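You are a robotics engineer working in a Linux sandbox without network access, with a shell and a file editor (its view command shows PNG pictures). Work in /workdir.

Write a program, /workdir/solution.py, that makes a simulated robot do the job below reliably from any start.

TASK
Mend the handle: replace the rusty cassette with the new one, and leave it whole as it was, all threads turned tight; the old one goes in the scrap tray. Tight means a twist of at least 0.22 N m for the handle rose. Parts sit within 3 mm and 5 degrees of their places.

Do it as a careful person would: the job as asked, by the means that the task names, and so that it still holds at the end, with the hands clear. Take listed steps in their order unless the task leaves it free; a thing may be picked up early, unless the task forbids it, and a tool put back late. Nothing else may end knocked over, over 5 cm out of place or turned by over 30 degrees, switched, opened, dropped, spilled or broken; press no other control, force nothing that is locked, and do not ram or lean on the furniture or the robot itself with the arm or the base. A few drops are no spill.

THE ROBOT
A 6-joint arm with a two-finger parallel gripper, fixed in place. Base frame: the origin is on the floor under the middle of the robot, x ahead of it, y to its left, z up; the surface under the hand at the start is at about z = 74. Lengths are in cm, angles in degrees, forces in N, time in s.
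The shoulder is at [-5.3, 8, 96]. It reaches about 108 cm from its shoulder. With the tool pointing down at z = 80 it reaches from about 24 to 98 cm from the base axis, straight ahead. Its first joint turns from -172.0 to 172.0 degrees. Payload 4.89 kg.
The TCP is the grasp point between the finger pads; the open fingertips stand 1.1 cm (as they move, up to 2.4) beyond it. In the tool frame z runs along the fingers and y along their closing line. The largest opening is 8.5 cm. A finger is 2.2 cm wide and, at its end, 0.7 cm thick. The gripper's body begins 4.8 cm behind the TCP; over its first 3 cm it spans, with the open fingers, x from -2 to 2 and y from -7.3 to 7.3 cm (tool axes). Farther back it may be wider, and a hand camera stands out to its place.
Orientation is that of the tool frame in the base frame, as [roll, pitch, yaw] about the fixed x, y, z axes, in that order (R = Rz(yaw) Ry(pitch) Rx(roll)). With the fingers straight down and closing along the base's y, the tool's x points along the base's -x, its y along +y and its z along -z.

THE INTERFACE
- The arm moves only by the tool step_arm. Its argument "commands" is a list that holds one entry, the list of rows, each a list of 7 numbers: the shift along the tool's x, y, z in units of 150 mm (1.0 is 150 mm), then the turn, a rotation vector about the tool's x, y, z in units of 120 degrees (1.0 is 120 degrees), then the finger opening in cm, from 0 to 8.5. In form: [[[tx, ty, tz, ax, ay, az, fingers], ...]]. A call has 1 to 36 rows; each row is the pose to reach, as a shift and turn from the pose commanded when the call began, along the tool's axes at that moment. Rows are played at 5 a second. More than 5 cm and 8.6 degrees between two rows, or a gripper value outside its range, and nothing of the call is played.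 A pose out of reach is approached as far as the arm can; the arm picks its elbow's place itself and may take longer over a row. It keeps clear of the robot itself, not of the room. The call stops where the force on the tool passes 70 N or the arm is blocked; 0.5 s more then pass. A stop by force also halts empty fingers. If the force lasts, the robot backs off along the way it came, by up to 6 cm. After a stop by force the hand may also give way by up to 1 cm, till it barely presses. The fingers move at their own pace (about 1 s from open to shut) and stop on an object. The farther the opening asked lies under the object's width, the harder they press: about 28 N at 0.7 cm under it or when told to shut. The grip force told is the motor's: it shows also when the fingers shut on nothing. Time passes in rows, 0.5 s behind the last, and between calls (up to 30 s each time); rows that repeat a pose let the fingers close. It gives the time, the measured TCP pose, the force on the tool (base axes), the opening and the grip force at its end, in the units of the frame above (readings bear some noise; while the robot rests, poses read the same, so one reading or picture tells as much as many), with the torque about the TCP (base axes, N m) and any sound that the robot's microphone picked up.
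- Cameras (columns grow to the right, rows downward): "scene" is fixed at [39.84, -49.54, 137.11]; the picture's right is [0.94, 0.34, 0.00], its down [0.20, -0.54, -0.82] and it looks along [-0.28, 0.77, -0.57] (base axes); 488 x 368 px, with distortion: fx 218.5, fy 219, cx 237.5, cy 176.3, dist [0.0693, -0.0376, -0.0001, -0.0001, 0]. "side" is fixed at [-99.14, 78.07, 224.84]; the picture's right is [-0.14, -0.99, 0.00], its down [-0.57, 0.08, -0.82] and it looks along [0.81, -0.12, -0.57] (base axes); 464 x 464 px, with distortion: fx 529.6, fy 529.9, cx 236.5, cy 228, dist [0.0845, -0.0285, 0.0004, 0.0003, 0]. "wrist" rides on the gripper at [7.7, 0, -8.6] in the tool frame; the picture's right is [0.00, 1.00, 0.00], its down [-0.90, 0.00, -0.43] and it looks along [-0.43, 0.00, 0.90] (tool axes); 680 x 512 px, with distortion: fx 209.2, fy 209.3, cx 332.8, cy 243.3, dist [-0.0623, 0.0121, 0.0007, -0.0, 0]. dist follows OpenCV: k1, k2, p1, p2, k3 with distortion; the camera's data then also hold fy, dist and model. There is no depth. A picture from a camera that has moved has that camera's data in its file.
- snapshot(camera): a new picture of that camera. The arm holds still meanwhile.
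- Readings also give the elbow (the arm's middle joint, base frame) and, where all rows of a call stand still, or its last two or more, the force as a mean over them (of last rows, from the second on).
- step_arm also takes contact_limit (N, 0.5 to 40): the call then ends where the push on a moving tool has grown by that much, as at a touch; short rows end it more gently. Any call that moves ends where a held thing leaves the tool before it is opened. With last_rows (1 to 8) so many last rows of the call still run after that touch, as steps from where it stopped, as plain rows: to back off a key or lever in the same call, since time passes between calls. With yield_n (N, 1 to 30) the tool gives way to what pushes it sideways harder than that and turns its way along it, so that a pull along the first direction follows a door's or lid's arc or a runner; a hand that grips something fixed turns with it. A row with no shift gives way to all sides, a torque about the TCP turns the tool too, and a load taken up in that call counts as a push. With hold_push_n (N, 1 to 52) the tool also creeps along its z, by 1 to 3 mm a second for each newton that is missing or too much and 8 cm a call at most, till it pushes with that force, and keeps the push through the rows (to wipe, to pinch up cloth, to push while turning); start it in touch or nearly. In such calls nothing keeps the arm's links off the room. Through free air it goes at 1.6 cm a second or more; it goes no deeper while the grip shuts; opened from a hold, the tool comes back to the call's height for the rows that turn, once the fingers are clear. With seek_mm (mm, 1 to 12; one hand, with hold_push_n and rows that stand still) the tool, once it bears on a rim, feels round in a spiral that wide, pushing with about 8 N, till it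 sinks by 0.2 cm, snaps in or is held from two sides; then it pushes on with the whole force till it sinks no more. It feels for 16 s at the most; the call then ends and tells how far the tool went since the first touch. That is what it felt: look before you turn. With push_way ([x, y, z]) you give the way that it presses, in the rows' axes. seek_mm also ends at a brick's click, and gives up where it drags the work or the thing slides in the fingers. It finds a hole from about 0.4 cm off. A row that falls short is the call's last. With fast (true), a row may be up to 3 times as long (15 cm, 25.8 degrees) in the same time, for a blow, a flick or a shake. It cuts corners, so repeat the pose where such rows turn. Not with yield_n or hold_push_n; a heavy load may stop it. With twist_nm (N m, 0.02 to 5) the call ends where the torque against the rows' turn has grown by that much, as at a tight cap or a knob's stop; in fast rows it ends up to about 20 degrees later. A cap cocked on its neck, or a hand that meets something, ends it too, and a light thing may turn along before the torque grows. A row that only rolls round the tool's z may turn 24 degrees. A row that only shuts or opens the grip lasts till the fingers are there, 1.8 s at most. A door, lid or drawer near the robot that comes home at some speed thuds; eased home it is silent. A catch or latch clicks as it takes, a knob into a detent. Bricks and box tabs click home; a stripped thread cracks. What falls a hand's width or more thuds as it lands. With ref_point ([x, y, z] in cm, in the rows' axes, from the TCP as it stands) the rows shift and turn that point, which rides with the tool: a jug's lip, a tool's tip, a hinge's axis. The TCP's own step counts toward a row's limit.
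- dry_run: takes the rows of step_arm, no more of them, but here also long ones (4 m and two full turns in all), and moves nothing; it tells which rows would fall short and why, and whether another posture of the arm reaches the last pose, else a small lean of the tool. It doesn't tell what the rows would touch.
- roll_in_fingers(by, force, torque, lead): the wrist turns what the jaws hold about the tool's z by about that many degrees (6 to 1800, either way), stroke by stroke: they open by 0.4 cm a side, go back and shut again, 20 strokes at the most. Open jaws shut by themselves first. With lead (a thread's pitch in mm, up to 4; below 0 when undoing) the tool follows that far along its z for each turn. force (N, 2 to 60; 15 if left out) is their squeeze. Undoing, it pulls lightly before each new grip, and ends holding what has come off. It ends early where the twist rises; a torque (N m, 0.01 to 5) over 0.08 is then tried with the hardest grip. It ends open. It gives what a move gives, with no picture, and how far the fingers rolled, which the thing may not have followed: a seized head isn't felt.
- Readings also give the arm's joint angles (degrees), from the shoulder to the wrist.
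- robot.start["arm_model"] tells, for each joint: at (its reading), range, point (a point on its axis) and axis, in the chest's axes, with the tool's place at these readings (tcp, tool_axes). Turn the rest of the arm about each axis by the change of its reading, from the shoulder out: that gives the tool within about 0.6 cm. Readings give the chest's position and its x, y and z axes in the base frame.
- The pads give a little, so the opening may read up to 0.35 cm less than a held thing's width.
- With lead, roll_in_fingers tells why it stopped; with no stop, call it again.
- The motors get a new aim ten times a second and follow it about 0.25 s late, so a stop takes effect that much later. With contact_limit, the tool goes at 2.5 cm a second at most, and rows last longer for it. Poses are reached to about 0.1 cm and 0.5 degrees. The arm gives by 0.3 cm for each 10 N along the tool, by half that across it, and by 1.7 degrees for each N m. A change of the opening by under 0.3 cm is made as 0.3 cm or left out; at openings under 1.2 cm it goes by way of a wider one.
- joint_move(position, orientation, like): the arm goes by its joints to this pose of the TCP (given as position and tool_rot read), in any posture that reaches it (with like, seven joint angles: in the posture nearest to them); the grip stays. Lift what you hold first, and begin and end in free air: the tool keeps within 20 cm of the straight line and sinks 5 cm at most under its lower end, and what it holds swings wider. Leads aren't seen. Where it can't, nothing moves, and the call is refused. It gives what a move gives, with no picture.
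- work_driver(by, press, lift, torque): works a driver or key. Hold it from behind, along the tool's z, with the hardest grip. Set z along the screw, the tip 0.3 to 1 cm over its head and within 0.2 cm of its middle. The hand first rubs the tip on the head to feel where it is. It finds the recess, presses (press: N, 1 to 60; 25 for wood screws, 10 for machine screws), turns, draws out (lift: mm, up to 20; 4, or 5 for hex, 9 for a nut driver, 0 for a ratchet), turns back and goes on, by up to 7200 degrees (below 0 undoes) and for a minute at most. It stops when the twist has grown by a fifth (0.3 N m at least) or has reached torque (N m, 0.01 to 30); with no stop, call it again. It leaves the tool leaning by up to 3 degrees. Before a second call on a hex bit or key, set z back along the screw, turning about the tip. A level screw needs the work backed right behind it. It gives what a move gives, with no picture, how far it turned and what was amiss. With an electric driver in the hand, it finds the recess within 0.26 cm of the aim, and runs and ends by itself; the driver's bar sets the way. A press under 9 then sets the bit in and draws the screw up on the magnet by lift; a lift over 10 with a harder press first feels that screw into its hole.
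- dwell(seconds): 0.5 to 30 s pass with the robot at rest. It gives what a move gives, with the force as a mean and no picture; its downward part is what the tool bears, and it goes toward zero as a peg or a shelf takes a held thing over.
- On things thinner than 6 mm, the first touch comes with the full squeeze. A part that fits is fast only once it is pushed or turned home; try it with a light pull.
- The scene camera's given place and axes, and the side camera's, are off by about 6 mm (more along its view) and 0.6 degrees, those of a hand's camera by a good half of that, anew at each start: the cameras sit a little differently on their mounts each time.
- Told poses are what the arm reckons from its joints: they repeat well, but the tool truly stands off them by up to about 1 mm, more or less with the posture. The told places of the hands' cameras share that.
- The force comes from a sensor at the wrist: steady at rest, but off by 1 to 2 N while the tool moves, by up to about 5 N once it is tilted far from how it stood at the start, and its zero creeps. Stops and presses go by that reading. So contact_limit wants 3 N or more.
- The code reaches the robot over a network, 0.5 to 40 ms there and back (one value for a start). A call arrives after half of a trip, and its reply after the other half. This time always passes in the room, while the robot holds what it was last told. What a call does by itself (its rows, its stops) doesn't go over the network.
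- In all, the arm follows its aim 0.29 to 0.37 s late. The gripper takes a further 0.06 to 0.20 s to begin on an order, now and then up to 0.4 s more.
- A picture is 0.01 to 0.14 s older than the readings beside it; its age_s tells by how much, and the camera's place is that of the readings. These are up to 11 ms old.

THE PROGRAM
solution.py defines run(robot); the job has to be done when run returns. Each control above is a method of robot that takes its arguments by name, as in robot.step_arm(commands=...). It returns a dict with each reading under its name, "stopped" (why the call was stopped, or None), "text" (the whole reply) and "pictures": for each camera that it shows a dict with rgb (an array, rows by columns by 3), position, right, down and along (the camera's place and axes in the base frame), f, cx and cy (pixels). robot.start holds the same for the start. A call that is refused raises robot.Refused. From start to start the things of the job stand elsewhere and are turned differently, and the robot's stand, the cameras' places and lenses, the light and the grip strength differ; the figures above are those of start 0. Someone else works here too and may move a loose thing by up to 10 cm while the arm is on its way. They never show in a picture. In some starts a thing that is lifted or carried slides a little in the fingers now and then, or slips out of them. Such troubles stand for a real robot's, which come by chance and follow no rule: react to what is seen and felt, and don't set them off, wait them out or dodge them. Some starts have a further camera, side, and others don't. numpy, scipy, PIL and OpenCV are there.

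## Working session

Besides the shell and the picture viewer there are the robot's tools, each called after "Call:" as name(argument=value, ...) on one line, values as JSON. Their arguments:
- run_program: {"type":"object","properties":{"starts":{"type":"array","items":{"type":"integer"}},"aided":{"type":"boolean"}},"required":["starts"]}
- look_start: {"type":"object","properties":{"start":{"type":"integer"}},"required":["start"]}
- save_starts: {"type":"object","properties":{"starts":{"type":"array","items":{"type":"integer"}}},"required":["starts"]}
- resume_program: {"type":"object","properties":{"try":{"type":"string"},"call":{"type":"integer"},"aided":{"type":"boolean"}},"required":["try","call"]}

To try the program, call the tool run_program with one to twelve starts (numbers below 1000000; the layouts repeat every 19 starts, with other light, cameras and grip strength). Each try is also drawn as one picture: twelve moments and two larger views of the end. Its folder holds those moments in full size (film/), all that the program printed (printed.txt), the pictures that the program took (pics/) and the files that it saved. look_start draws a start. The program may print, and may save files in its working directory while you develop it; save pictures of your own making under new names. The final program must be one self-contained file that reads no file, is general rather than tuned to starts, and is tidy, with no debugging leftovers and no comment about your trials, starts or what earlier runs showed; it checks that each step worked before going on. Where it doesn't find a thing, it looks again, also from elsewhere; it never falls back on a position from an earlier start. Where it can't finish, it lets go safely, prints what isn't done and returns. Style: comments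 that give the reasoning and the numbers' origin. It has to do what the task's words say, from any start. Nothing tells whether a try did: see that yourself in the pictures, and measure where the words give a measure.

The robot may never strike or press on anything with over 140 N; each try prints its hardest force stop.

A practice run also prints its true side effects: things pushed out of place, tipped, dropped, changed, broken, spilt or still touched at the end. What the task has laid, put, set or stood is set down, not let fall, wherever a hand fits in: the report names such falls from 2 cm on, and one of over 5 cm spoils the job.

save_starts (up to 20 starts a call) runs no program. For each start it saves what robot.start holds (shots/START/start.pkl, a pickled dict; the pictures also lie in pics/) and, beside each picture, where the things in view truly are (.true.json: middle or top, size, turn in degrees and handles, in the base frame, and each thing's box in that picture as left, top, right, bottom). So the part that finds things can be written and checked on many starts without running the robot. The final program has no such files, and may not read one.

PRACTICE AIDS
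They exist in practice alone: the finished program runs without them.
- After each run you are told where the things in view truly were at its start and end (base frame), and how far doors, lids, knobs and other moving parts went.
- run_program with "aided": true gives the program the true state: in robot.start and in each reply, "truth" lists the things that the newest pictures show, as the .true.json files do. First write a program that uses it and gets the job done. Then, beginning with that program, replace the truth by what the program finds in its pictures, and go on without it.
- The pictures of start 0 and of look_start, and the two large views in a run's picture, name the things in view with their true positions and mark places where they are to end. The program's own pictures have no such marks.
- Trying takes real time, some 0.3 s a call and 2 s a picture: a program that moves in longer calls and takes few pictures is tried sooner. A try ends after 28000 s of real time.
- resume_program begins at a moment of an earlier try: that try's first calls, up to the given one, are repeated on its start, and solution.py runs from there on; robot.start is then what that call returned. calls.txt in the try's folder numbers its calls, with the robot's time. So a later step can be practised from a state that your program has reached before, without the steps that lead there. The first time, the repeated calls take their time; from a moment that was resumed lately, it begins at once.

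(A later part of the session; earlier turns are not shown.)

View /workdir/v/x.png

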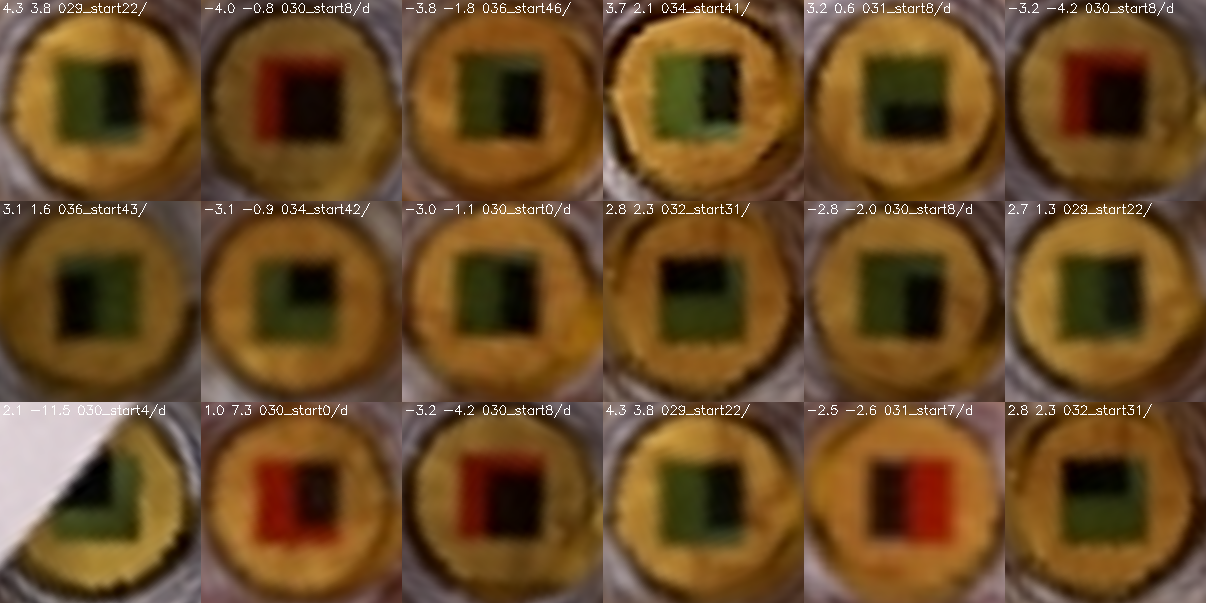

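```bash
cd /workdir && ls && wc -l src/*.py && cat src/a_base.py src/b_view.py
```

```text
bench.py
build.sh
dev.py
ed.py
lib0.py
main0.py
mock.py
pics
runs
shots
solution.py
src
start0
t1.py
t10.py
t11.py
t12.py
t13.py
t14.py
t15.py
t16.py
t17.py
t18.py
t19.py
t2.py
t20.py
t21.py
t3.py
t4.py
t5.py
t6.py
t7.py
t8.py
t9.py
v
viewlib.py
    64 src/a_base.py
    71 src/aided.py
   116 src/aided2.py
   134 src/b_view.py
    57 src/c_door.py
   184 src/d_shapes.py
   135 src/e_bench.py
   112 src/f_arm.py
   310 src/g_eye.py
   436 src/h_job.py
    65 src/motion.py
    15 src/t_lift.py
    19 src/x_env.py
    19 src/y_drops.py
    10 src/y_peek.py
    35 src/y_toss.py
    33 src/y_wedge.py
    88 src/z_debug.py
  1903 total
"""Mend a door handle: swap its rusty spring cassette for the new one.

A piece of door lies flat on a green table. On its square spindle sit, from the bottom up: the
cassette, a nylon bush, the rose (screwed on) and the lever (held by a catch). The program

1. finds the door, and fits its pose and the hand camera's true mount to the door's edges;
2. takes off lever, rose and bush and parks them on the door, then lays the old cassette in the tray;
3. threads the new cassette and the other parts back on, screws the rose tight and clicks the lever home.

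Parts are found by matching their outline and colour to several hand-camera views. Each step is
checked, by sight or by feeling the height of the stack. A part that has been moved or has slipped
is looked for, set upright if need be, and the step is done again.

Units are cm, degrees, N and N m. Axes are 3 x 3 matrices whose columns lie in the base frame.
"""
from contextlib import suppress

import cv2
import numpy as np
from scipy.optimize import least_squares
from scipy.spatial.transform import Rotation

UP = np.array([0.0, 0.0, 1.0])
DOWN = np.diag([-1.0, 1.0, -1.0])       # the tool's axes with the fingers down, at heading 0
TABLE_HEIGHT, DOOR_THICKNESS = 74.0, 4.4    # the height is only a first guess; the door's top is felt
FAINT, LIKELY, SURE = 0.2, 0.36, 0.45   # agreement with the pictures: clutter gives up to 0.3, a part 0.4 to 0.9
RANDOM = np.random.default_rng(0)


class Dropped(Exception):
    """The part is not where it was thought to be, or has left the fingers."""


class Failed(Exception):
    """The job cannot go on."""


def vec(*values):
    return np.array(values, float)


def unit(v):
    return v / np.maximum(np.linalg.norm(v, axis=-1, keepdims=True), 1e-9)


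def rot(axes, degrees):
    return Rotation.from_euler(axes, degrees, degrees=True).as_matrix()


def turn(rotvec):
    return Rotation.from_rotvec(rotvec, degrees=True).as_matrix()


def wrap(angle, period=360.0):
    return (angle + period / 2) % period - period / 2


def bearing(v):
    return np.degrees(np.arctan2(v[..., 1], v[..., 0]))


def fingertip(opening):
    """How far the fingertips stand beyond the TCP; they swing on an arc (felt on the table)."""
    return np.interp(opening, [0, 2.6, 3.8, 5.25, 7.0, 8.5], [2.45, 2.41, 2.25, 2.03, 1.6, 1.1])


def round_kernel(size):
    return cv2.getStructuringElement(cv2.MORPH_ELLIPSE, (size, size))


def blur(image, sigma):
    return cv2.GaussianBlur(image, (0, 0), sigma)


def gripper_blocks(opening):
    """The gripper as blocks of eight corners (tool axes): pad, knuckle and link a side, and the body."""
    half, tip = opening / 2, fingertip(opening)

    def block(*ends):
        return np.array([[sign * x, y, z] for x, y0, y1, z in ends for y in (y0, y1) for sign in (-1, 1)])

    finger = [block((1.1, half, half + 0.75, tip), (1.1, half, half + 1.2, tip - 3.8)),
              block((1.35, half + 0.6, half + 1.4, tip - 2.0), (1.35, half + 0.2, half + 3.3, tip - 5.0)),
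              block((1.9, half + 0.2, half + 3.3, tip - 4.5), (1.9, 0.5, 7.3, -7.5))]
    body = block((2.0, -2.5, 2.5, -4.8), (3.0, -3.8, 3.8, -8.0))
    return finger + [corners * (1, -1, 1) for corners in finger] + [body]


class View:
    """A picture with its camera; `hand` is (TCP, tool axes, opening) for the wrist camera."""

    def __init__(self, picture, hand=None, mount=np.zeros(6)):
        self.picture, self.maps, self.bench = picture, {}, None
        self.rgb = blur(picture["rgb"].astype(np.float32), 0.7)
        self.remount(mount)
        self.clear = np.pad(np.ones(np.subtract(self.rgb.shape[:2], 6), np.float32), 3)
        if hand is not None:
            tcp, axes, opening = hand
            for block in gripper_blocks(opening):
                outline = cv2.convexHull(np.round(self.project(tcp + block @ axes.T)).astype(np.int32))
                cv2.fillConvexPoly(self.clear, outline, 0)
            self.clear = cv2.erode(self.clear, np.ones((5, 5)))

    def remount(self, mount):
        """Correct the told camera pose by a shift (cm) and a turn (degrees) in its own axes."""
        axes = np.array([self.picture[k] for k in ("right", "down", "along")]).T
        self.position = self.picture["position"] + axes @ mount[:3]
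        self.axes = axes @ turn(mount[3:])

    def project(self, points):
        local = (points - self.position.astype(points.dtype)) @ self.axes.astype(points.dtype)
        depth = np.maximum(local[..., 2], 1e-3)
        # The lens polynomial folds back far outside the picture, so the angle is capped.
        x, y = (np.clip(local[..., k] / depth, -2.5, 2.5) for k in (0, 1))
        pic = self.picture
        k1, k2, p1, p2, k3 = map(float, pic.get("dist", np.zeros(5)))
        r2 = x * x + y * y
        gain = 1 + r2 * (k1 + r2 * (k2 + r2 * k3))
        u = x * gain + 2 * p1 * x * y + p2 * (r2 + 2 * x * x)
        v = y * gain + 2 * p2 * x * y + p1 * (r2 + 2 * y * y)
        return np.stack([pic["f"] * u + pic["cx"], pic.get("fy", pic["f"]) * v + pic["cy"]], -1)

    def sees(self, points):
        """Which points lie in the picture and not behind the gripper."""
        return (self.sample(self.project(points), self.clear) > 0.9) & ((points - self.position) @ self.axes[:, 2] > 1)

    def not_under_door(self, points):
        """Which points are not hidden by the door's top, once that has been measured."""
        if self.bench is None:
            return True
        middle, axes = self.bench.at(4, 0, 0), self.bench.axes
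        local, eye = (points - middle.astype(np.float32)) @ axes.astype(np.float32), (self.position - middle) @ axes
        share = eye[2] / np.maximum(eye[2] - local[..., 2], 1)
        x, y = (eye[k] + share * (local[..., k] - eye[k]) for k in (0, 1))
        return (local[..., 2] > -0.8) | (np.abs(x) > 10) | (np.abs(y) > 6)

    def behind(self, points, balls, radius):
        """Which points are hidden by any of these balls."""
        rays, centres = unit(points - self.position), balls - self.position
        return ((centres ** 2).sum(-1) - (rays @ centres.T) ** 2 < radius ** 2).any(-1)

    def sample(self, pixels, image=None):
        image = self.rgb if image is None else image
        flat = pixels.reshape(-1, 2).astype(np.float32)
        count = len(flat)
        flat = np.resize(flat, (-(-count // 1000), 1000, 2))    # remap takes under 32768 a side
        values = cv2.remap(image, flat, None, cv2.INTER_LINEAR, borderMode=cv2.BORDER_REPLICATE)
        return values.reshape(-1, *image.shape[2:])[:count].reshape(pixels.shape[:-1] + image.shape[2:])

    def colours(self, points):
        return self.sample(self.project(points))


def level_grid(centre, half, step, z):
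    """Points of a level square, rows along y."""
    ticks = np.arange(-half, half + step / 2, step)
    x, y = np.meshgrid(centre[0] + ticks, centre[1] + ticks)
    return np.stack([x, y, np.full_like(x, z)], -1)


def is_green(rgb):
    return rgb[..., 1] > 1.06 * np.maximum(rgb[..., 0], 0.97 * rgb[..., 2]) + 2


def is_white(rgb):
    return (rgb.min(-1) > 0.72 * rgb.max(-1)) & (rgb.mean(-1) > 130) & ~is_green(rgb)


def door_candidates(views, centre, half, step):
    """Likely places (score, x, y, yaw modulo 180) of a white 20 x 12 cm top on a green table."""
    points = level_grid(centre, half, step, TABLE_HEIGHT + DOOR_THICKNESS)
    white, green, seen = (np.zeros(points.shape[:2], np.float32) for _ in range(3))
    for view in views:
        # A view counts by how sharply it shows the spot.
        sight = points - view.position
        weight = view.sees(points) * view.picture["f"] * np.abs(sight[..., 2]) ** 0.5 / (sight ** 2).sum(-1) ** 0.75
        rgb = view.colours(points)
        white += weight * is_white(rgb)
        green += weight * is_green(rgb)
        seen += weight
    white, green = white / (seen + 0.05), green / (seen + 0.05)

    def mean(image, zone):
        return cv2.filter2D(image, -1, (zone / zone.sum()).astype(np.float32))

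    yaws, scores = np.arange(0, 180, 5), []
    for yaw in yaws:
        local = np.abs(level_grid((0, 0), 20, step, 0) @ rot("z", yaw))
        outside = np.maximum(local[..., 0] - 10, local[..., 1] - 6)
        contrast = mean(white, outside < 0) - mean(white, (outside > 0) & (outside < 2.5))
        scores.append(contrast * np.minimum(1, mean(green, (outside > 2) & (outside < 7)) / 0.6))
    scores = np.array(scores)
    best, found = scores.max(0), []
    while len(found) < 3:
        row, col = np.unravel_index(best.argmax(), best.shape)
        found.append((best[row, col], *points[row, col, :2], yaws[scores[:, row, col].argmax()]))
        best[np.linalg.norm(points - points[row, col], axis=-1) < 15] = -1
    return found
```

```bash
cd /workdir && cat src/d_shapes.py src/g_eye.py
```

```text
def circle(radius, z, count):
    angles = (np.arange(count) + 0.5) * 2 * np.pi / count
    return np.stack([radius * np.cos(angles), radius * np.sin(angles), np.full(count, z)], -1)


def rim(radius, z, face, outer=True):
    """Edge samples (point, tangent, the two faces that meet there, bulge) of a circle about z."""
    count = int(8 + 8 * radius)
    out, up = circle(1, 0, count), np.tile(face * UP, (count, 1))
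    return circle(radius, z, count), np.cross(UP, out), up, out if outer else up, np.zeros(count)


def flanks(start, end, radius, count):
    """Edge samples of a cylinder's outline: points of its axis, moved across the line of sight."""
    points = np.tile(np.linspace(start, end, count), (2, 1))
    along = np.tile(unit(np.subtract(end, start, dtype=float)), (2 * count, 1))
    return points, along, 0 * along, 0 * along, np.repeat([radius, -radius], count)


def ball(centre, radius, outward, facing):
    """Edge samples of a ball's outline in these directions, as seen from the side that `facing` names."""
    faces = np.tile(vec(*facing), (len(outward), 1))
    return np.tile(centre, (len(outward), 1)), np.cross(faces, outward), faces, faces, np.full(len(outward), radius)


def square(half, z):
    """Edge samples of a square hole in a top face."""
    sides = np.repeat([rot("z", 90 * k) for k in range(4)], 4, 0)
    points = np.einsum("nij,nj->ni", sides, [[half, s * half, z] for s in (-0.6, -0.2, 0.2, 0.6)] * 4)
    return points, sides[:, :, 1], sides[:, :, 2], sides[:, :, 2], np.zeros(16)


def walls(half_x, half_y, z, side):
    """Edge samples of a level rectangle whose sides show from outside (side 1) or from inside (-1)."""
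    out = np.repeat([rot("z", 90 * k)[:, 0] for k in range(4)], 6, 0)
    along = np.cross(UP, out)
    points = (out + np.tile(np.linspace(-0.75, 0.75, 6), 4)[:, None] * along) * (half_x, half_y, 0) + z * UP
    return points, along, side * out, side * out, np.zeros(24)


def patch(points, face, sign=1.0):
    """Colour samples (point, face, whether the part's colour is due there)."""
    return points, np.tile(face * UP, (len(points), 1)), np.full(len(points), sign)


def band(radius):
    """Colour samples round a disc's side."""
    return circle(radius, 0, 16), circle(1, 0, 16), np.ones(16)


def brass(r, g, b):
    return (b < 0.56 * g) & (g > 0.55 * r) & (r > 0.9 * g)


def rust(r, g, b):
    return (g < 0.88 * r) & (g > 0.42 * r) & (b > 0.62 * g) & (g < 0.45)


def black(r, g, b):
    return (np.abs(r - g) < 0.03 + 0.1 * g) & (np.abs(b - g) < 0.03 + 0.15 * g) & (g < 0.5)


def red(r, g, b):
    return (r > 1.9 * g) & (r > 1.9 * b) & (r > 0.2)


def chrome(r, g, b):
    return (g < 1.1 * r) & (b > 0.72 * r) & (g > 0.25)


class Shape:
    """A part in its own axes (z up as it sits on the spindle): its edges, colours and hull."""

    def __init__(self, colour, edges, patches, rings, disc=True):
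        self.colour, self.rings, self.hull, self.disc = colour, rings, np.concatenate(rings), disc
        self.edges = [np.concatenate(column).astype(np.float32) for column in zip(*edges)]
        self.patches = [np.concatenate(column).astype(np.float32) for column in zip(*patches)]


# Sizes in cm, measured in rectified hand-camera pictures and by gripping. A round part's origin
# is its middle; the lever's lies in the bar, 5 cm from the neck; the tray's is under its middle.
DISC_RIMS = [rim(1.9, 0.4, 1), rim(1.9, -0.4, -1)]
DISC_HULL = [circle(radius, z, 16) for radius in (1.9, 1.0) for z in (-0.4, 0.4)]
CASSETTE = Shape(brass, DISC_RIMS + [rim(0.87, 0.4, 1, False)],
                 [patch(circle(1.7, 0.4, 8), 1), patch(circle(0.7, 0.4, 4), 1), patch(circle(1.2, 0.4, 6), 1, -1),
                  patch(circle(1.7, -0.4, 6), -1), patch(circle(1.2, -0.4, 12), -1), band(1.9)], DISC_HULL)
SQUARE_HOLE = Shape(brass, [square(0.43, 0.4)], [patch(circle(0.7, 0.4, 4), 1)], DISC_HULL)
RUSTY = Shape(rust, DISC_RIMS,
              [patch(circle(radius, 0.4 * face, 8), face) for radius in (0.8, 1.6) for face in (1, -1)] + [band(1.9)],
              DISC_HULL)
BUSH = Shape(black, [rim(1.83, -0.4, 1), rim(1.83, -0.6, -1), rim(0.88, 0.6, 1, False), rim(0.62, -0.6, -1, False)],
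             [patch(circle(1.5, -0.5, 12), 0), patch(circle(0.75, 0.4, 4), 0)],
             [circle(1.85, -0.6, 16), circle(1.85, -0.4, 16), circle(0.9, -0.4, 12), circle(0.9, 0.6, 12)])
ROSE = Shape(chrome, [rim(2.47, 0.8, 1), rim(2.6, -0.8, -1), rim(0.97, 0.8, 1, False), rim(0.97, 0.6, -1, False),
                      rim(2.25, -0.8, -1, False), flanks((0, 0, -0.5), (0, 0, 0.4), 2.6, 2)],
             [patch(circle(radius, 0.7, 8), face) for radius in (1.5, 2.1) for face in (1, -1)] + [band(2.6)],
             [circle(2.6, -0.8, 24), circle(2.5, 0.8, 24), circle(1.4, 0.8, 12)])
ELBOW, ALONG_BAR = vec(-5, 0, 0), rot("y", 90)
NECK_END = rim(0.95, -3.45, -1)
LEVER = Shape(chrome, [flanks((-4.4, 0, 0), (7.2, 0, 0), 0.95, 16), flanks((-5, 0, -0.3), (-5, 0, -3.3), 0.95, 6),
                       (NECK_END[0] + ELBOW,) + NECK_END[1:], ball(ELBOW, 0.95, circle(1, 0, 16)[5:11], (0, 0, 1)),
                       *(ball(ELBOW, 0.95, circle(1, 0, 16)[4:8, (0, 2, 1)], (0, side, 0)) for side in (1, -1)),
                       [column @ ALONG_BAR.T if column.ndim == 2 else column for column in rim(0.9, 7.4, 1)]],
              [patch(np.linspace((-5, 0, 0), (7, 0, 0), 13), 0), patch(np.linspace((-5, 0, -1), (-5, 0, -3), 3), 0)],
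              [circle(0.95, z, 8) + ELBOW for z in (-3.45, -2.3, -1.2, 0)]
              + [circle(0.95, x, 10) @ ALONG_BAR.T for x in np.linspace(-5, 7.4, 11)], disc=False)
TRAY_RIM = np.array([[-6.5, -5, 3], [6.5, -5, 3], [6.5, 5, 3], [-6.5, 5, 3]])
TRAY = Shape(red, [walls(6.15, 4.65, 0, 1), walls(6.35, 4.85, 3, -1)],     # its walls flare
             [patch(walls(5.8, 4.3, 3, 0)[0], 0)]
             + [(*walls(*outside)[:3:2], np.full(24, -1.0)) for outside in ((6.8, 5.3, 0, 1), (7, 5.5, 3, -1))],
             [TRAY_RIM * (0.95, 0.93, 0), TRAY_RIM], disc=False)


def evidence(view, colour, white, sigma):
    """Per pixel: edge strength by doubled direction (two channels), colour match, and clear sight."""
    if (colour, sigma) not in view.maps:
        def gradients(image):
            gx, gy = (cv2.Sobel(image, -1, *order, scale=1 / 8) for order in ((1, 0), (0, 1)))
            return (gx * gx).sum(-1), (gy * gy).sum(-1), (gx * gy).sum(-1)

        # Logarithms let dark edges count. Shadows are soft, so what survives a blur is taken off.
        image = np.log(view.rgb + 30)
        xx, yy, xy = gradients(image)
        sharp = np.sqrt(xx + yy) - np.sqrt(sum(gradients(blur(image, 2.5))[:2]))
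        sharp = np.maximum(sharp - np.median(np.abs(sharp)), 0)
        sharp = sharp / (sharp + 0.03) / (xx + yy + 1e-9) * np.hypot(1, sigma)
        match = colour(*np.moveaxis(view.rgb / white, -1, 0)) * 2.0 - 1
        layers = np.stack([sharp * (xx - yy), sharp * 2 * xy, match, np.ones_like(match)], -1)
        view.maps = {(colour, sigma): blur((layers * view.clear[..., None]).astype(np.float32), sigma)}
    return view.maps[colour, sigma]


def agreement(shape, views, white, centres, axes, sigma, stride=1):
    """How well each pose explains the pictures: about 0 for chance, 0.5 to 0.8 for the part itself."""
    points, tangents, face, wall, bulge = (column[::stride] for column in shape.edges)
    spots, spot_faces, due = (column[::stride] for column in shape.patches)
    centres, back = centres.astype(np.float32), axes.astype(np.float32).transpose(0, 2, 1)
    sums = np.zeros((4, len(centres)))
    for view in views:
        maps = evidence(view, shape.colour, white, sigma)
        eye = ((view.position - centres)[:, None] @ axes).astype(np.float32)    # in the part's axes
        sight = eye - points
        shown = np.maximum((sight * face).sum(-1), (sight * wall).sum(-1)) >= 0
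        at = centres[:, None] + (points + bulge[:, None] * unit(np.cross(tangents, sight))) @ back
        shown &= view.not_under_door(at)
        pixels = view.project(at)
        dx, dy = np.moveaxis(unit(view.project(at + 0.2 * tangents @ back) - pixels), -1, 0)
        values = view.sample(pixels, maps)
        across = values[..., 0] * (dy * dy - dx * dx) - values[..., 1] * 2 * dx * dy
        # Seen edge-on, a disc would match any straight line, so such a view counts for little.
        weight = np.minimum(np.abs(unit(eye)[:, 0, 2]) / 0.6, 1) ** 2 if shape.disc else 1
        sums[:2] += weight * (shown * across).sum(1), weight * (shown * values[..., 3]).sum(1)
        at = centres[:, None] + spots @ back
        shown = (((eye - spots) * spot_faces).sum(-1) >= 0) & view.not_under_door(at)
        if shape.disc:      # a face that does not look up mirrors the table's green
            shown &= axes[:, 2] @ spot_faces.T >= 0.4 * np.linalg.norm(spot_faces, axis=-1)
        values = view.sample(view.project(at), maps)
        sums[2:] += (shown * due * values[..., 2]).sum(1), (shown * values[..., 3]).sum(1)
    # The added counts keep a pose that is hardly in sight from scoring.
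    return sums[0] / (sums[1] + 0.15 * len(points)) + 0.3 * (sums[2] / (sums[3] + 0.1 * len(spots)) - 1) + 0.1


def climb(score, centres, axes, stages, shifts, turns):
    """Improve many poses side by side by random steps, dropping the worst from stage to stage.

    A stage is (blur in pixels, step in cm, poses kept, rounds). `shifts` scales the step along the
    base's axes, and `turns` gives degrees per cm of step about the part's own.
    """
    brood = 30
    for sigma, step, kept, rounds in stages:
        best = np.argsort(-score(centres, axes, sigma))[:kept]
        centres, axes = centres[best], axes[best]
        for _ in range(rounds):
            size = step * RANDOM.random((len(centres) * brood, 1))
            size[::brood] = 0
            moved = np.repeat(centres, brood, 0) + size * shifts * RANDOM.normal(size=(len(size), 3))
            turned = np.repeat(axes, brood, 0) @ turn(size * turns * RANDOM.normal(size=(len(size), 3)))
            scores = score(moved, turned, sigma).reshape(-1, brood)
            best = scores.argmax(1) + brood * np.arange(len(centres))
            centres, axes = moved[best], turned[best]
    best = scores.max(1).argmax()
    return centres[best], axes[best], scores.max()


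class Surveyor:
    """Finds the door and the parts with the hand camera, and moves the hand about above them."""

    def __init__(self, robot):
        self.robot, self.arm = robot, Arm(robot)
        self.bench, self.mount, self.white = None, np.zeros(6), None
        self.load = np.zeros((0, 3))        # hull of the held part, in the tool's axes

    def look(self):
        picture = self.robot.snapshot(camera="wrist")["pictures"]["wrist"]
        view = View(picture, (*self.arm.measured, self.arm.reading["gripper_width"]), self.mount)
        if self.bench:
            self.bench.note(view)
        return view

    def look_from(self, tcp, axes):
        if not self.bench:
            self.arm.move(tcp, axes, rest=1)
            return self.look()
        # Empty fingers are spread, so as to hide less.
        self.travel(tcp, axes, rest=1, opening=None if self.arm.held_width else 8.5)
        return self.look()

    def travel(self, tcp, axes, rest=0, opening=None):
        """Go to this pose or as low over it as is safe.

        The empty hand crosses at one height. A load is carried slowly and follows the ground, so
        that it neither falls far nor strikes hard if it slips.
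        """
        arm = self.arm
        opening = opening or arm.opening
        ground = self.bench.ground(margin=1.0)
        body = np.concatenate([hand_points(arm.opening), hand_points(opening), self.load])
        spare, slope, step, limits = (1.2, 0.8, 0.5, {"contact_limit": 15}) if arm.held_width else (1.8, 0, 3.0, {})
        for extra in (0.0, 1.5, 3.0):       # where something is met, try again higher
            places, turned = map(np.array, zip((arm.tcp, arm.axes), *arm.path(tcp, axes, 0.5, 4.0)))
            points = np.concatenate([placed(body, places, turned), arm.housings(places, turned)], 1)
            need = places[:, 2] + spare + extra - gap(points, ground)
            need[-1] = max(need[-1], tcp[2]) if arm.held_width else need[-1]
            steps = np.arange(len(need))
            heights = (need - slope * np.abs(steps - steps[:, None])).max(1)
            if heights[0] > arm.tcp[2] + 0.05 and arm.to_height(heights[0], step=step, **limits):
                continue
            arm.opening = opening
            if arm.held_width:
                places[:, 2] = np.maximum(heights, arm.tcp[2] - slope * steps)
                stopped = arm.follow(list(zip(places, turned))[1:], rest, **limits)
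            else:
                stopped = arm.move(vec(*tcp[:2], max(tcp[2], heights[-1])), axes, step=step, rest=rest)
            if not stopped:
                return arm.settle()
            arm.resync()
        raise Dropped

    def touch(self, point, heading, force=4.0):
        """Lower the fingertips, 2.6 cm apart, onto what lies near this point; the height they find."""
        arm = self.arm
        tcp = point + fingertip(2.6) * UP
        self.travel(tcp, tool_axes(heading), opening=2.6)
        arm.open(2.6)
        arm.to_height(min(tcp[2] + 1.3, arm.tcp[2]), step=0.5, contact_limit=force)
        arm.to_height(tcp[2] - 1.0, step=0.15, contact_limit=force)
        height = arm.measured[0][2] - fingertip(2.6)
        arm.to_height(arm.tcp[2] + 1.5)
        arm.settle()
        return height

    # ---- the door

    def spot_door(self):
        """The middle of the door's top to a centimetre or so, as (x, y, z, yaw), and a view of it."""
        arm, start = self.arm, self.robot.start
        views = [View(picture, (*arm.measured, 8.5) if name == "wrist" else None)
                 for name, picture in start["pictures"].items()]
        high = max(arm.tcp[2], TABLE_HEIGHT + 29)       # over the leaflet, which stands 27 cm tall
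        arm.to_height(high)
        tried = []

        def likeliest():
            found = [c for c in door_candidates(views, arm.base, 105, 1.0)
                     if all(np.hypot(*np.subtract(c[1:3], old)) > 8 for old in tried)]
            return found[0] if found else (0.0, *arm.tcp[:2], 0.0)

        for attempt in range(6):
            score, x, y, _ = likeliest()
            if score < 0.4 or attempt:      # nothing convincing: look all round from here
                middle = arm.outward(arm.tcp)
                views += [self.look_from(arm.tcp, tool_axes(middle + swing, -30)) for swing in (-110, -35, 35, 110)]
            else:
                middle = arm.outward(arm.tcp)
                swing = np.clip(wrap(bearing(vec(x, y, 0) - arm.tcp) - middle), -130, 130)
                views.append(self.look_from(arm.tcp, tool_axes(middle + swing, -30)))
            score, x, y, _ = likeliest()
            tried.append((x, y))
            if score < 0.25:
                continue
            way = unit(vec(x, y, 0) - arm.base * (1, 1, 0))
            views.append(self.look_from(vec(x, y, high) - 17 * way, tool_axes(bearing(way), -20)))
            score, x, y, yaw = door_candidates(views[-1:], (x, y), 30, 0.5)[0]
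            if score > 0.5:
                return vec(x, y, TABLE_HEIGHT + DOOR_THICKNESS, yaw), views[-1]
        raise Failed("the door was not found")

    def survey(self):
        """Measure the door and the camera's true mount together, from views that differ in heading and pitch."""
        door, view = self.spot_door()
        door = fit_door([view], door, False)[0]
        rough, views = Bench(door, self.arm.base), [view]
        for x, y, z, swing, pitch in ((0, -9, 13, 0, -25), (3, -3, 12, -80, 0), (0, -2, 13, 0, 0),
                                      (-3, -3, 12, 80, 0), (-5, -3, 11.5, 75, 20)):
            side = np.sign(np.linalg.det(rough.axes))
            views.append(self.look_from(rough.at(side * x, y, z), tool_axes(rough.front + swing, pitch)))
        door = fit_door(views, fit_door(views, door, False)[0], True, 1.0)[0]
        top = door[:3] + (level_grid((0, 0), 5, 0.5, 0).reshape(-1, 3) * (1.8, 1, 1)) @ rot("z", door[3]).T
        self.white = np.median(np.concatenate([view.colours(top)[view.sees(top)] for view in views]), 0)

        # The spindle stands 4 cm off the middle, and the lever points to the far end.
        ends = rot("z", door[3] + vec(0, 180)[:, None])
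        feet = door[:3] - 4 * ends[:, :, 0]
        end = np.argmax(agreement(ROSE, views, self.white, feet + 0.9 * UP, ends, 1.5)
                        + agreement(LEVER, views, self.white, feet + ends @ vec(5, 0, 5.85), ends, 1.5))
        door[3] += 180 * end
        self.bench = Bench(vec(*feet[end], door[3]), self.arm.base)

        # Pictures tell height poorly, so it is felt; that also settles the camera's place along its view.
        self.arm.move(self.bench.at(9, -4.4, 12), tool_axes(self.bench.front))
        door[2] = self.touch(self.bench.at(9, -4.4, 0), self.bench.front)
        self.arm.to_height(door[2] + 10)
        door, self.mount, share = fit_door(views, door, True)
        if share < 0.7:
            raise Failed("the door's edges are not where they should be")
        self.bench = Bench(vec(*door[:3] - 4 * rot("z", door[3])[:, 0], door[3]), self.arm.base)
        for view in views:
            view.remount(self.mount)
            self.bench.note(view)
        return views

    # ---- the parts

    def on_spindle(self, part, centres, axes):
        hole = centres + axes @ (ELBOW - 2.5 * UP if part.shape is LEVER else 0 * UP)
        return (np.linalg.norm((hole - self.bench.origin)[..., :2], axis=-1) < 0.7) & (tilt(axes) % 150 < 30)

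    def scorer(self, part, views):
        """Agreement with the pictures, less a little for sinking into things, hovering, or lying on strangers."""
        ground, strange = self.bench.ground(part, supports=True), self.bench.strangers() * (part.shape is not TRAY) > 0

        def score(centres, axes, sigma):
            hull = placed(part.shape.hull[::2], centres, axes)
            over = gap(hull, ground)
            hover = np.where(self.on_spindle(part, centres, axes), 0, np.clip(over - 0.2, 0, 2))
            return (agreement(part.shape, views, self.white, centres, axes, sigma, 2 if sigma > 2 else 1)
                    - 0.2 * np.clip(-over - 0.15, 0, 2) - 0.1 * hover
                    - 0.3 * self.bench.lookup(strange, hull[:, ::8]).mean(-1))

        return score

    def likely_cells(self, part, views, centre, radius, wrong):
        """Places on the table or the door where some view shows the part's colour."""
        cells = level_grid(centre, radius, 0.5, 0).reshape(-1, 3)
        cells[:, 2] = self.bench.ground(part, supports=True)(cells) + 0.8
        likely = np.max([view.sample(view.project(cells), evidence(view, part.shape.colour, self.white, 4))[:, 2]
                         + view.sees(cells) - 1 for view in views], 0) > -0.7
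        likely &= (self.bench.lookup(self.bench.strangers(), cells) == 0) | (part.shape is TRAY)
        for place in wrong:
            likely &= np.linalg.norm((cells - place)[:, :2], axis=-1) > 5
        return cells[likely] if likely.any() else centre[None]

    def guesses(self, part, cells, count):
        """Random poses that rest on the bench at these places."""
        ground = self.bench.ground(part, supports=True)
        centres = cells[RANDOM.integers(len(cells), size=count)] + RANDOM.uniform(-0.4, 0.4, (count, 3))
        kind, (roll, pitch, yaw) = RANDOM.random(count), RANDOM.uniform(-180, 180, (3, count))
        if part.shape is TRAY:
            roll, pitch = 0 * roll, 0 * pitch
        elif part.shape is LEVER:       # on its side, hanging by its neck, or propped up anyhow
            roll, pitch = np.where(kind < 0.4, 90 * np.sign(roll), roll * 0.7), np.where(kind % 0.2 < 0.1, 0, pitch / 4)
        else:                           # on either face, on its rim, or propped up anyhow
            roll, pitch = np.select([kind < 0.2, kind < 0.3, kind < 0.4], [0, 180, 90], roll), 0 * pitch
        axes = rot("xyz", np.stack([roll, pitch, yaw], -1))
        centres[:, 2] -= gap(placed(part.shape.hull[::2], centres, axes), ground)
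        if part.shape is not TRAY:      # or caught on the spindle
            few = slice(count // 20)
            lean = RANDOM.normal(size=(count // 20, 3)) * (7, 7, 0)
            axes[few] = turn(lean) @ rot("z", yaw[few, None]) @ rot("x", 180.0 * (kind[few, None] < 0.15))
            centres[few] = self.bench.origin + RANDOM.uniform(part.seat, part.seat + 4, (count // 20, 1)) * UP
            centres[few] -= axes[few] @ ELBOW * (part.shape is LEVER)
        return centres, axes

    def refine(self, part, views, centres, axes, stages, level=False):
        turns = {LEVER: (30, 8, 8), TRAY: (0, 0, 8)}.get(part.shape, (25, 25, 0))
        if level or part.shape is TRAY:
            return climb(self.scorer(part, views), centres, axes, stages, vec(1, 1, 0), turns * UP)
        return climb(self.scorer(part, views), centres, axes, stages, np.ones(3), vec(*turns))

    def find(self, part, views, centre, radius, wrong=()):
        """The best pose within `radius` of `centre` and away from `wrong` places, as (centre, axes, score)."""
        score, kept = self.scorer(part, views), []
        cells = self.likely_cells(part, views, centre, radius, wrong)
        for _ in range(20 if part.shape is LEVER else 5):
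            centres, axes = self.guesses(part, cells, 10000)
            best = np.argsort(-score(centres, axes, 4))[:300]
            kept.append((centres[best], axes[best]))
        centres, axes = map(np.concatenate, zip(*kept))
        # One pose for each place and lean, lest the best guess crowd out the rest.
        order = np.argsort(-score(centres, axes, 4))
        oblong = part.shape in (LEVER, TRAY)
        keys = np.hstack([centres / 0.8, axes[:, :, 2] / 0.4, axes[:, :, 0] / 0.2 * oblong])[order]
        order = order[np.unique(np.round(keys), axis=0, return_index=True)[1]]
        return self.refine(part, views, centres[order], axes[order],
                           [(4, 0.6, 200, 3), (2, 0.3, 80, 3), (1, 0.15, 16, 4), (0.6, 0.06, 3, 6)])

    def views_of(self, point, slanting=False):
        """Views from different sides, high enough to pass over a part in any position."""
        swings, ahead, pitch = ((-95, -30, 30, 95), -5.0, -20) if slanting else ((-80, 0, 80), 1.5, 0)
        headings = self.bench.front + vec(*swings)
        if wrap(bearing(-self.arm.axes[:, 0]) - self.bench.front) > 0:
            headings = headings[::-1]
        tcp = vec(*point[:2], self.bench.origin[2] + 10.5 - 2 * slanting)
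        return [self.look_from(tcp + rot("z", heading) @ vec(ahead, 0, 0), tool_axes(heading, pitch))
                for heading in headings]

    def wide_views(self, high):
        """Views that cover the bench round the door, the strip behind it included."""
        bench, stops = self.bench, ((-8, -10, 60), (0, 3, 90), (6, -16, 0), (22, -8, -60), (12, 3, -90))
        return [self.look_from(bench.at(x, y, high), tool_axes(bench.front + swing)) for x, y, swing in stops]

    def settled(self, part, views, centre, axes):
        """What lies nearly level on level ground does lie level, at its height; returns centre and axes."""
        if part.shape is RUSTY and axes[2, 2] < 0:      # scrap has no wrong side
            axes = axes @ rot("x", 180)
        ground = self.bench.ground(part, supports=True)
        even = np.ptp(ground(placed(1.1 * part.shape.hull, centre, axes))) < 0.1
        if part.shape not in (LEVER, TRAY) and min(tilt(axes), 180 - tilt(axes)) < (20 if even else 8):
            axes = rot("x", 180.0 * (axes[2, 2] < 0))
            over = gap(placed(part.shape.hull, centre, axes), ground)
            if self.on_spindle(part, centre, axes):
                centre = vec(*self.bench.origin[:2], centre[2] - over * (over < 0.4))
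                axes = rot("z", self.bench.yaw) @ axes
            elif abs(over) < 0.4:
                centre, axes, _ = self.refine(part, views, (centre - over * UP)[None], axes[None],
                                              [(0.6, 0.1, 1, 5)], level=True)
        return centre, axes

    def blots(self, part, views):
        """Places on the table where the views agree that something unknown lies, the largest first."""
        bench = self.bench
        cells = bench.cells + 0.8 * UP
        seen = np.array([view.sees(cells) & view.not_under_door(cells) for view in views])
        green = np.array([is_green(view.colours(cells)) for view in views])
        blot = (seen.sum(0) > 1) & ~(seen & green).any(0) & (bench.ground(part, 1.5)(cells) < bench.table + 0.1)
        blot &= np.linalg.norm((cells - self.arm.base)[..., :2], axis=-1) < 92
        _, _, sizes, middles = cv2.connectedComponentsWithStats(np.uint8(blot))
        return [cells[tuple(np.int32(middles[k, ::-1]))] for k in np.argsort(-sizes[:, 4]) if k and sizes[k, 4] > 6]

    def sights(self, part):
        """Close sights (views, centre, axes, score): near where the part was last, then on the whole bench."""
        last, tried = part.centre, []
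        for high in (0, 12, 18)[last is None:]:
            views = self.wide_views(high) if high else self.views_of(last)
            middle, radius = (self.bench.at(8, -3, 0), 38) if high else (last, 18)
            centre, axes, score = self.find(part, views, middle, radius, tried)
            if not high and np.linalg.norm((centre - last)[:2]) < 5:
                yield views, centre, axes, score
            for place in [centre] + self.blots(part, views)[:3]:
                if all(np.linalg.norm((place - other)[:2]) > 3 for other in tried):
                    tried.append(place)
                    close = self.views_of(place, slanting=True)
                    yield close, *self.find(part, close, place, 4)

    def search(self, part):
        """Find a part anew. A doubtful sight must beat three others, and a poor one all of them."""
        part.state, found = "lost", []
        for views, centre, axes, score in self.sights(part):
            found.append((score, *self.settled(part, views, centre, axes)))
            score, centre, axes = max(found, key=lambda sight: sight[0])
            if score > (SURE if len(found) < 4 else LIKELY):
                break
        if score < FAINT:
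            raise Failed(f"the {part.name} was not found")
        part.lies(centre, axes)

    def confirm(self, part):
        """Check from above that a part still lies as believed, and correct its place."""
        if part.shape is LEVER:
            views = self.views_of(part.centre)
            axes = part.axes @ rot("x", np.linspace(-40, 40, 9)[:, None])
            centre, axes, score = self.refine(part, views, np.tile(part.centre, (9, 1)), axes,
                                              [(2, 0.3, 9, 3), (1, 0.15, 4, 4), (0.6, 0.06, 2, 6)])
        else:
            views = [self.look_from(part.centre + 6.5 * UP, tool_axes(self.bench.front))]
            centres = level_grid(part.centre, 1.5, 0.15, part.centre[2]).reshape(-1, 3)
            centre, axes, score = self.refine(part, views, centres, np.tile(part.axes, (len(centres), 1, 1)),
                                              [(1.2, 0.2, 20, 2), (0.6, 0.06, 4, 4)], level=True)
        if score > LIKELY:
            part.lies(*self.settled(part, views, centre, axes))
        return score > LIKELY

    def locate(self, part):
        if part.state == "lost" or part.state == "loose" and not self.confirm(part):
            self.search(part)

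    def square_yaw(self, part, view):
        """Turn the cassette's axes to its square hole, the centre being allowed a little play."""
        spins = part.axes @ rot("z", np.repeat(np.arange(0, 90, 5.0), 25)[:, None])
        centres = np.tile(level_grid(part.centre, 0.12, 0.06, part.centre[2]).reshape(-1, 3), (18, 1))
        part.axes = climb(lambda c, a, sigma: agreement(SQUARE_HOLE, [view], self.white, c, a, sigma),
                          centres, spins, [(0.6, 0.04, 6, 4)], vec(1, 1, 0), 80 * UP)[1]
```

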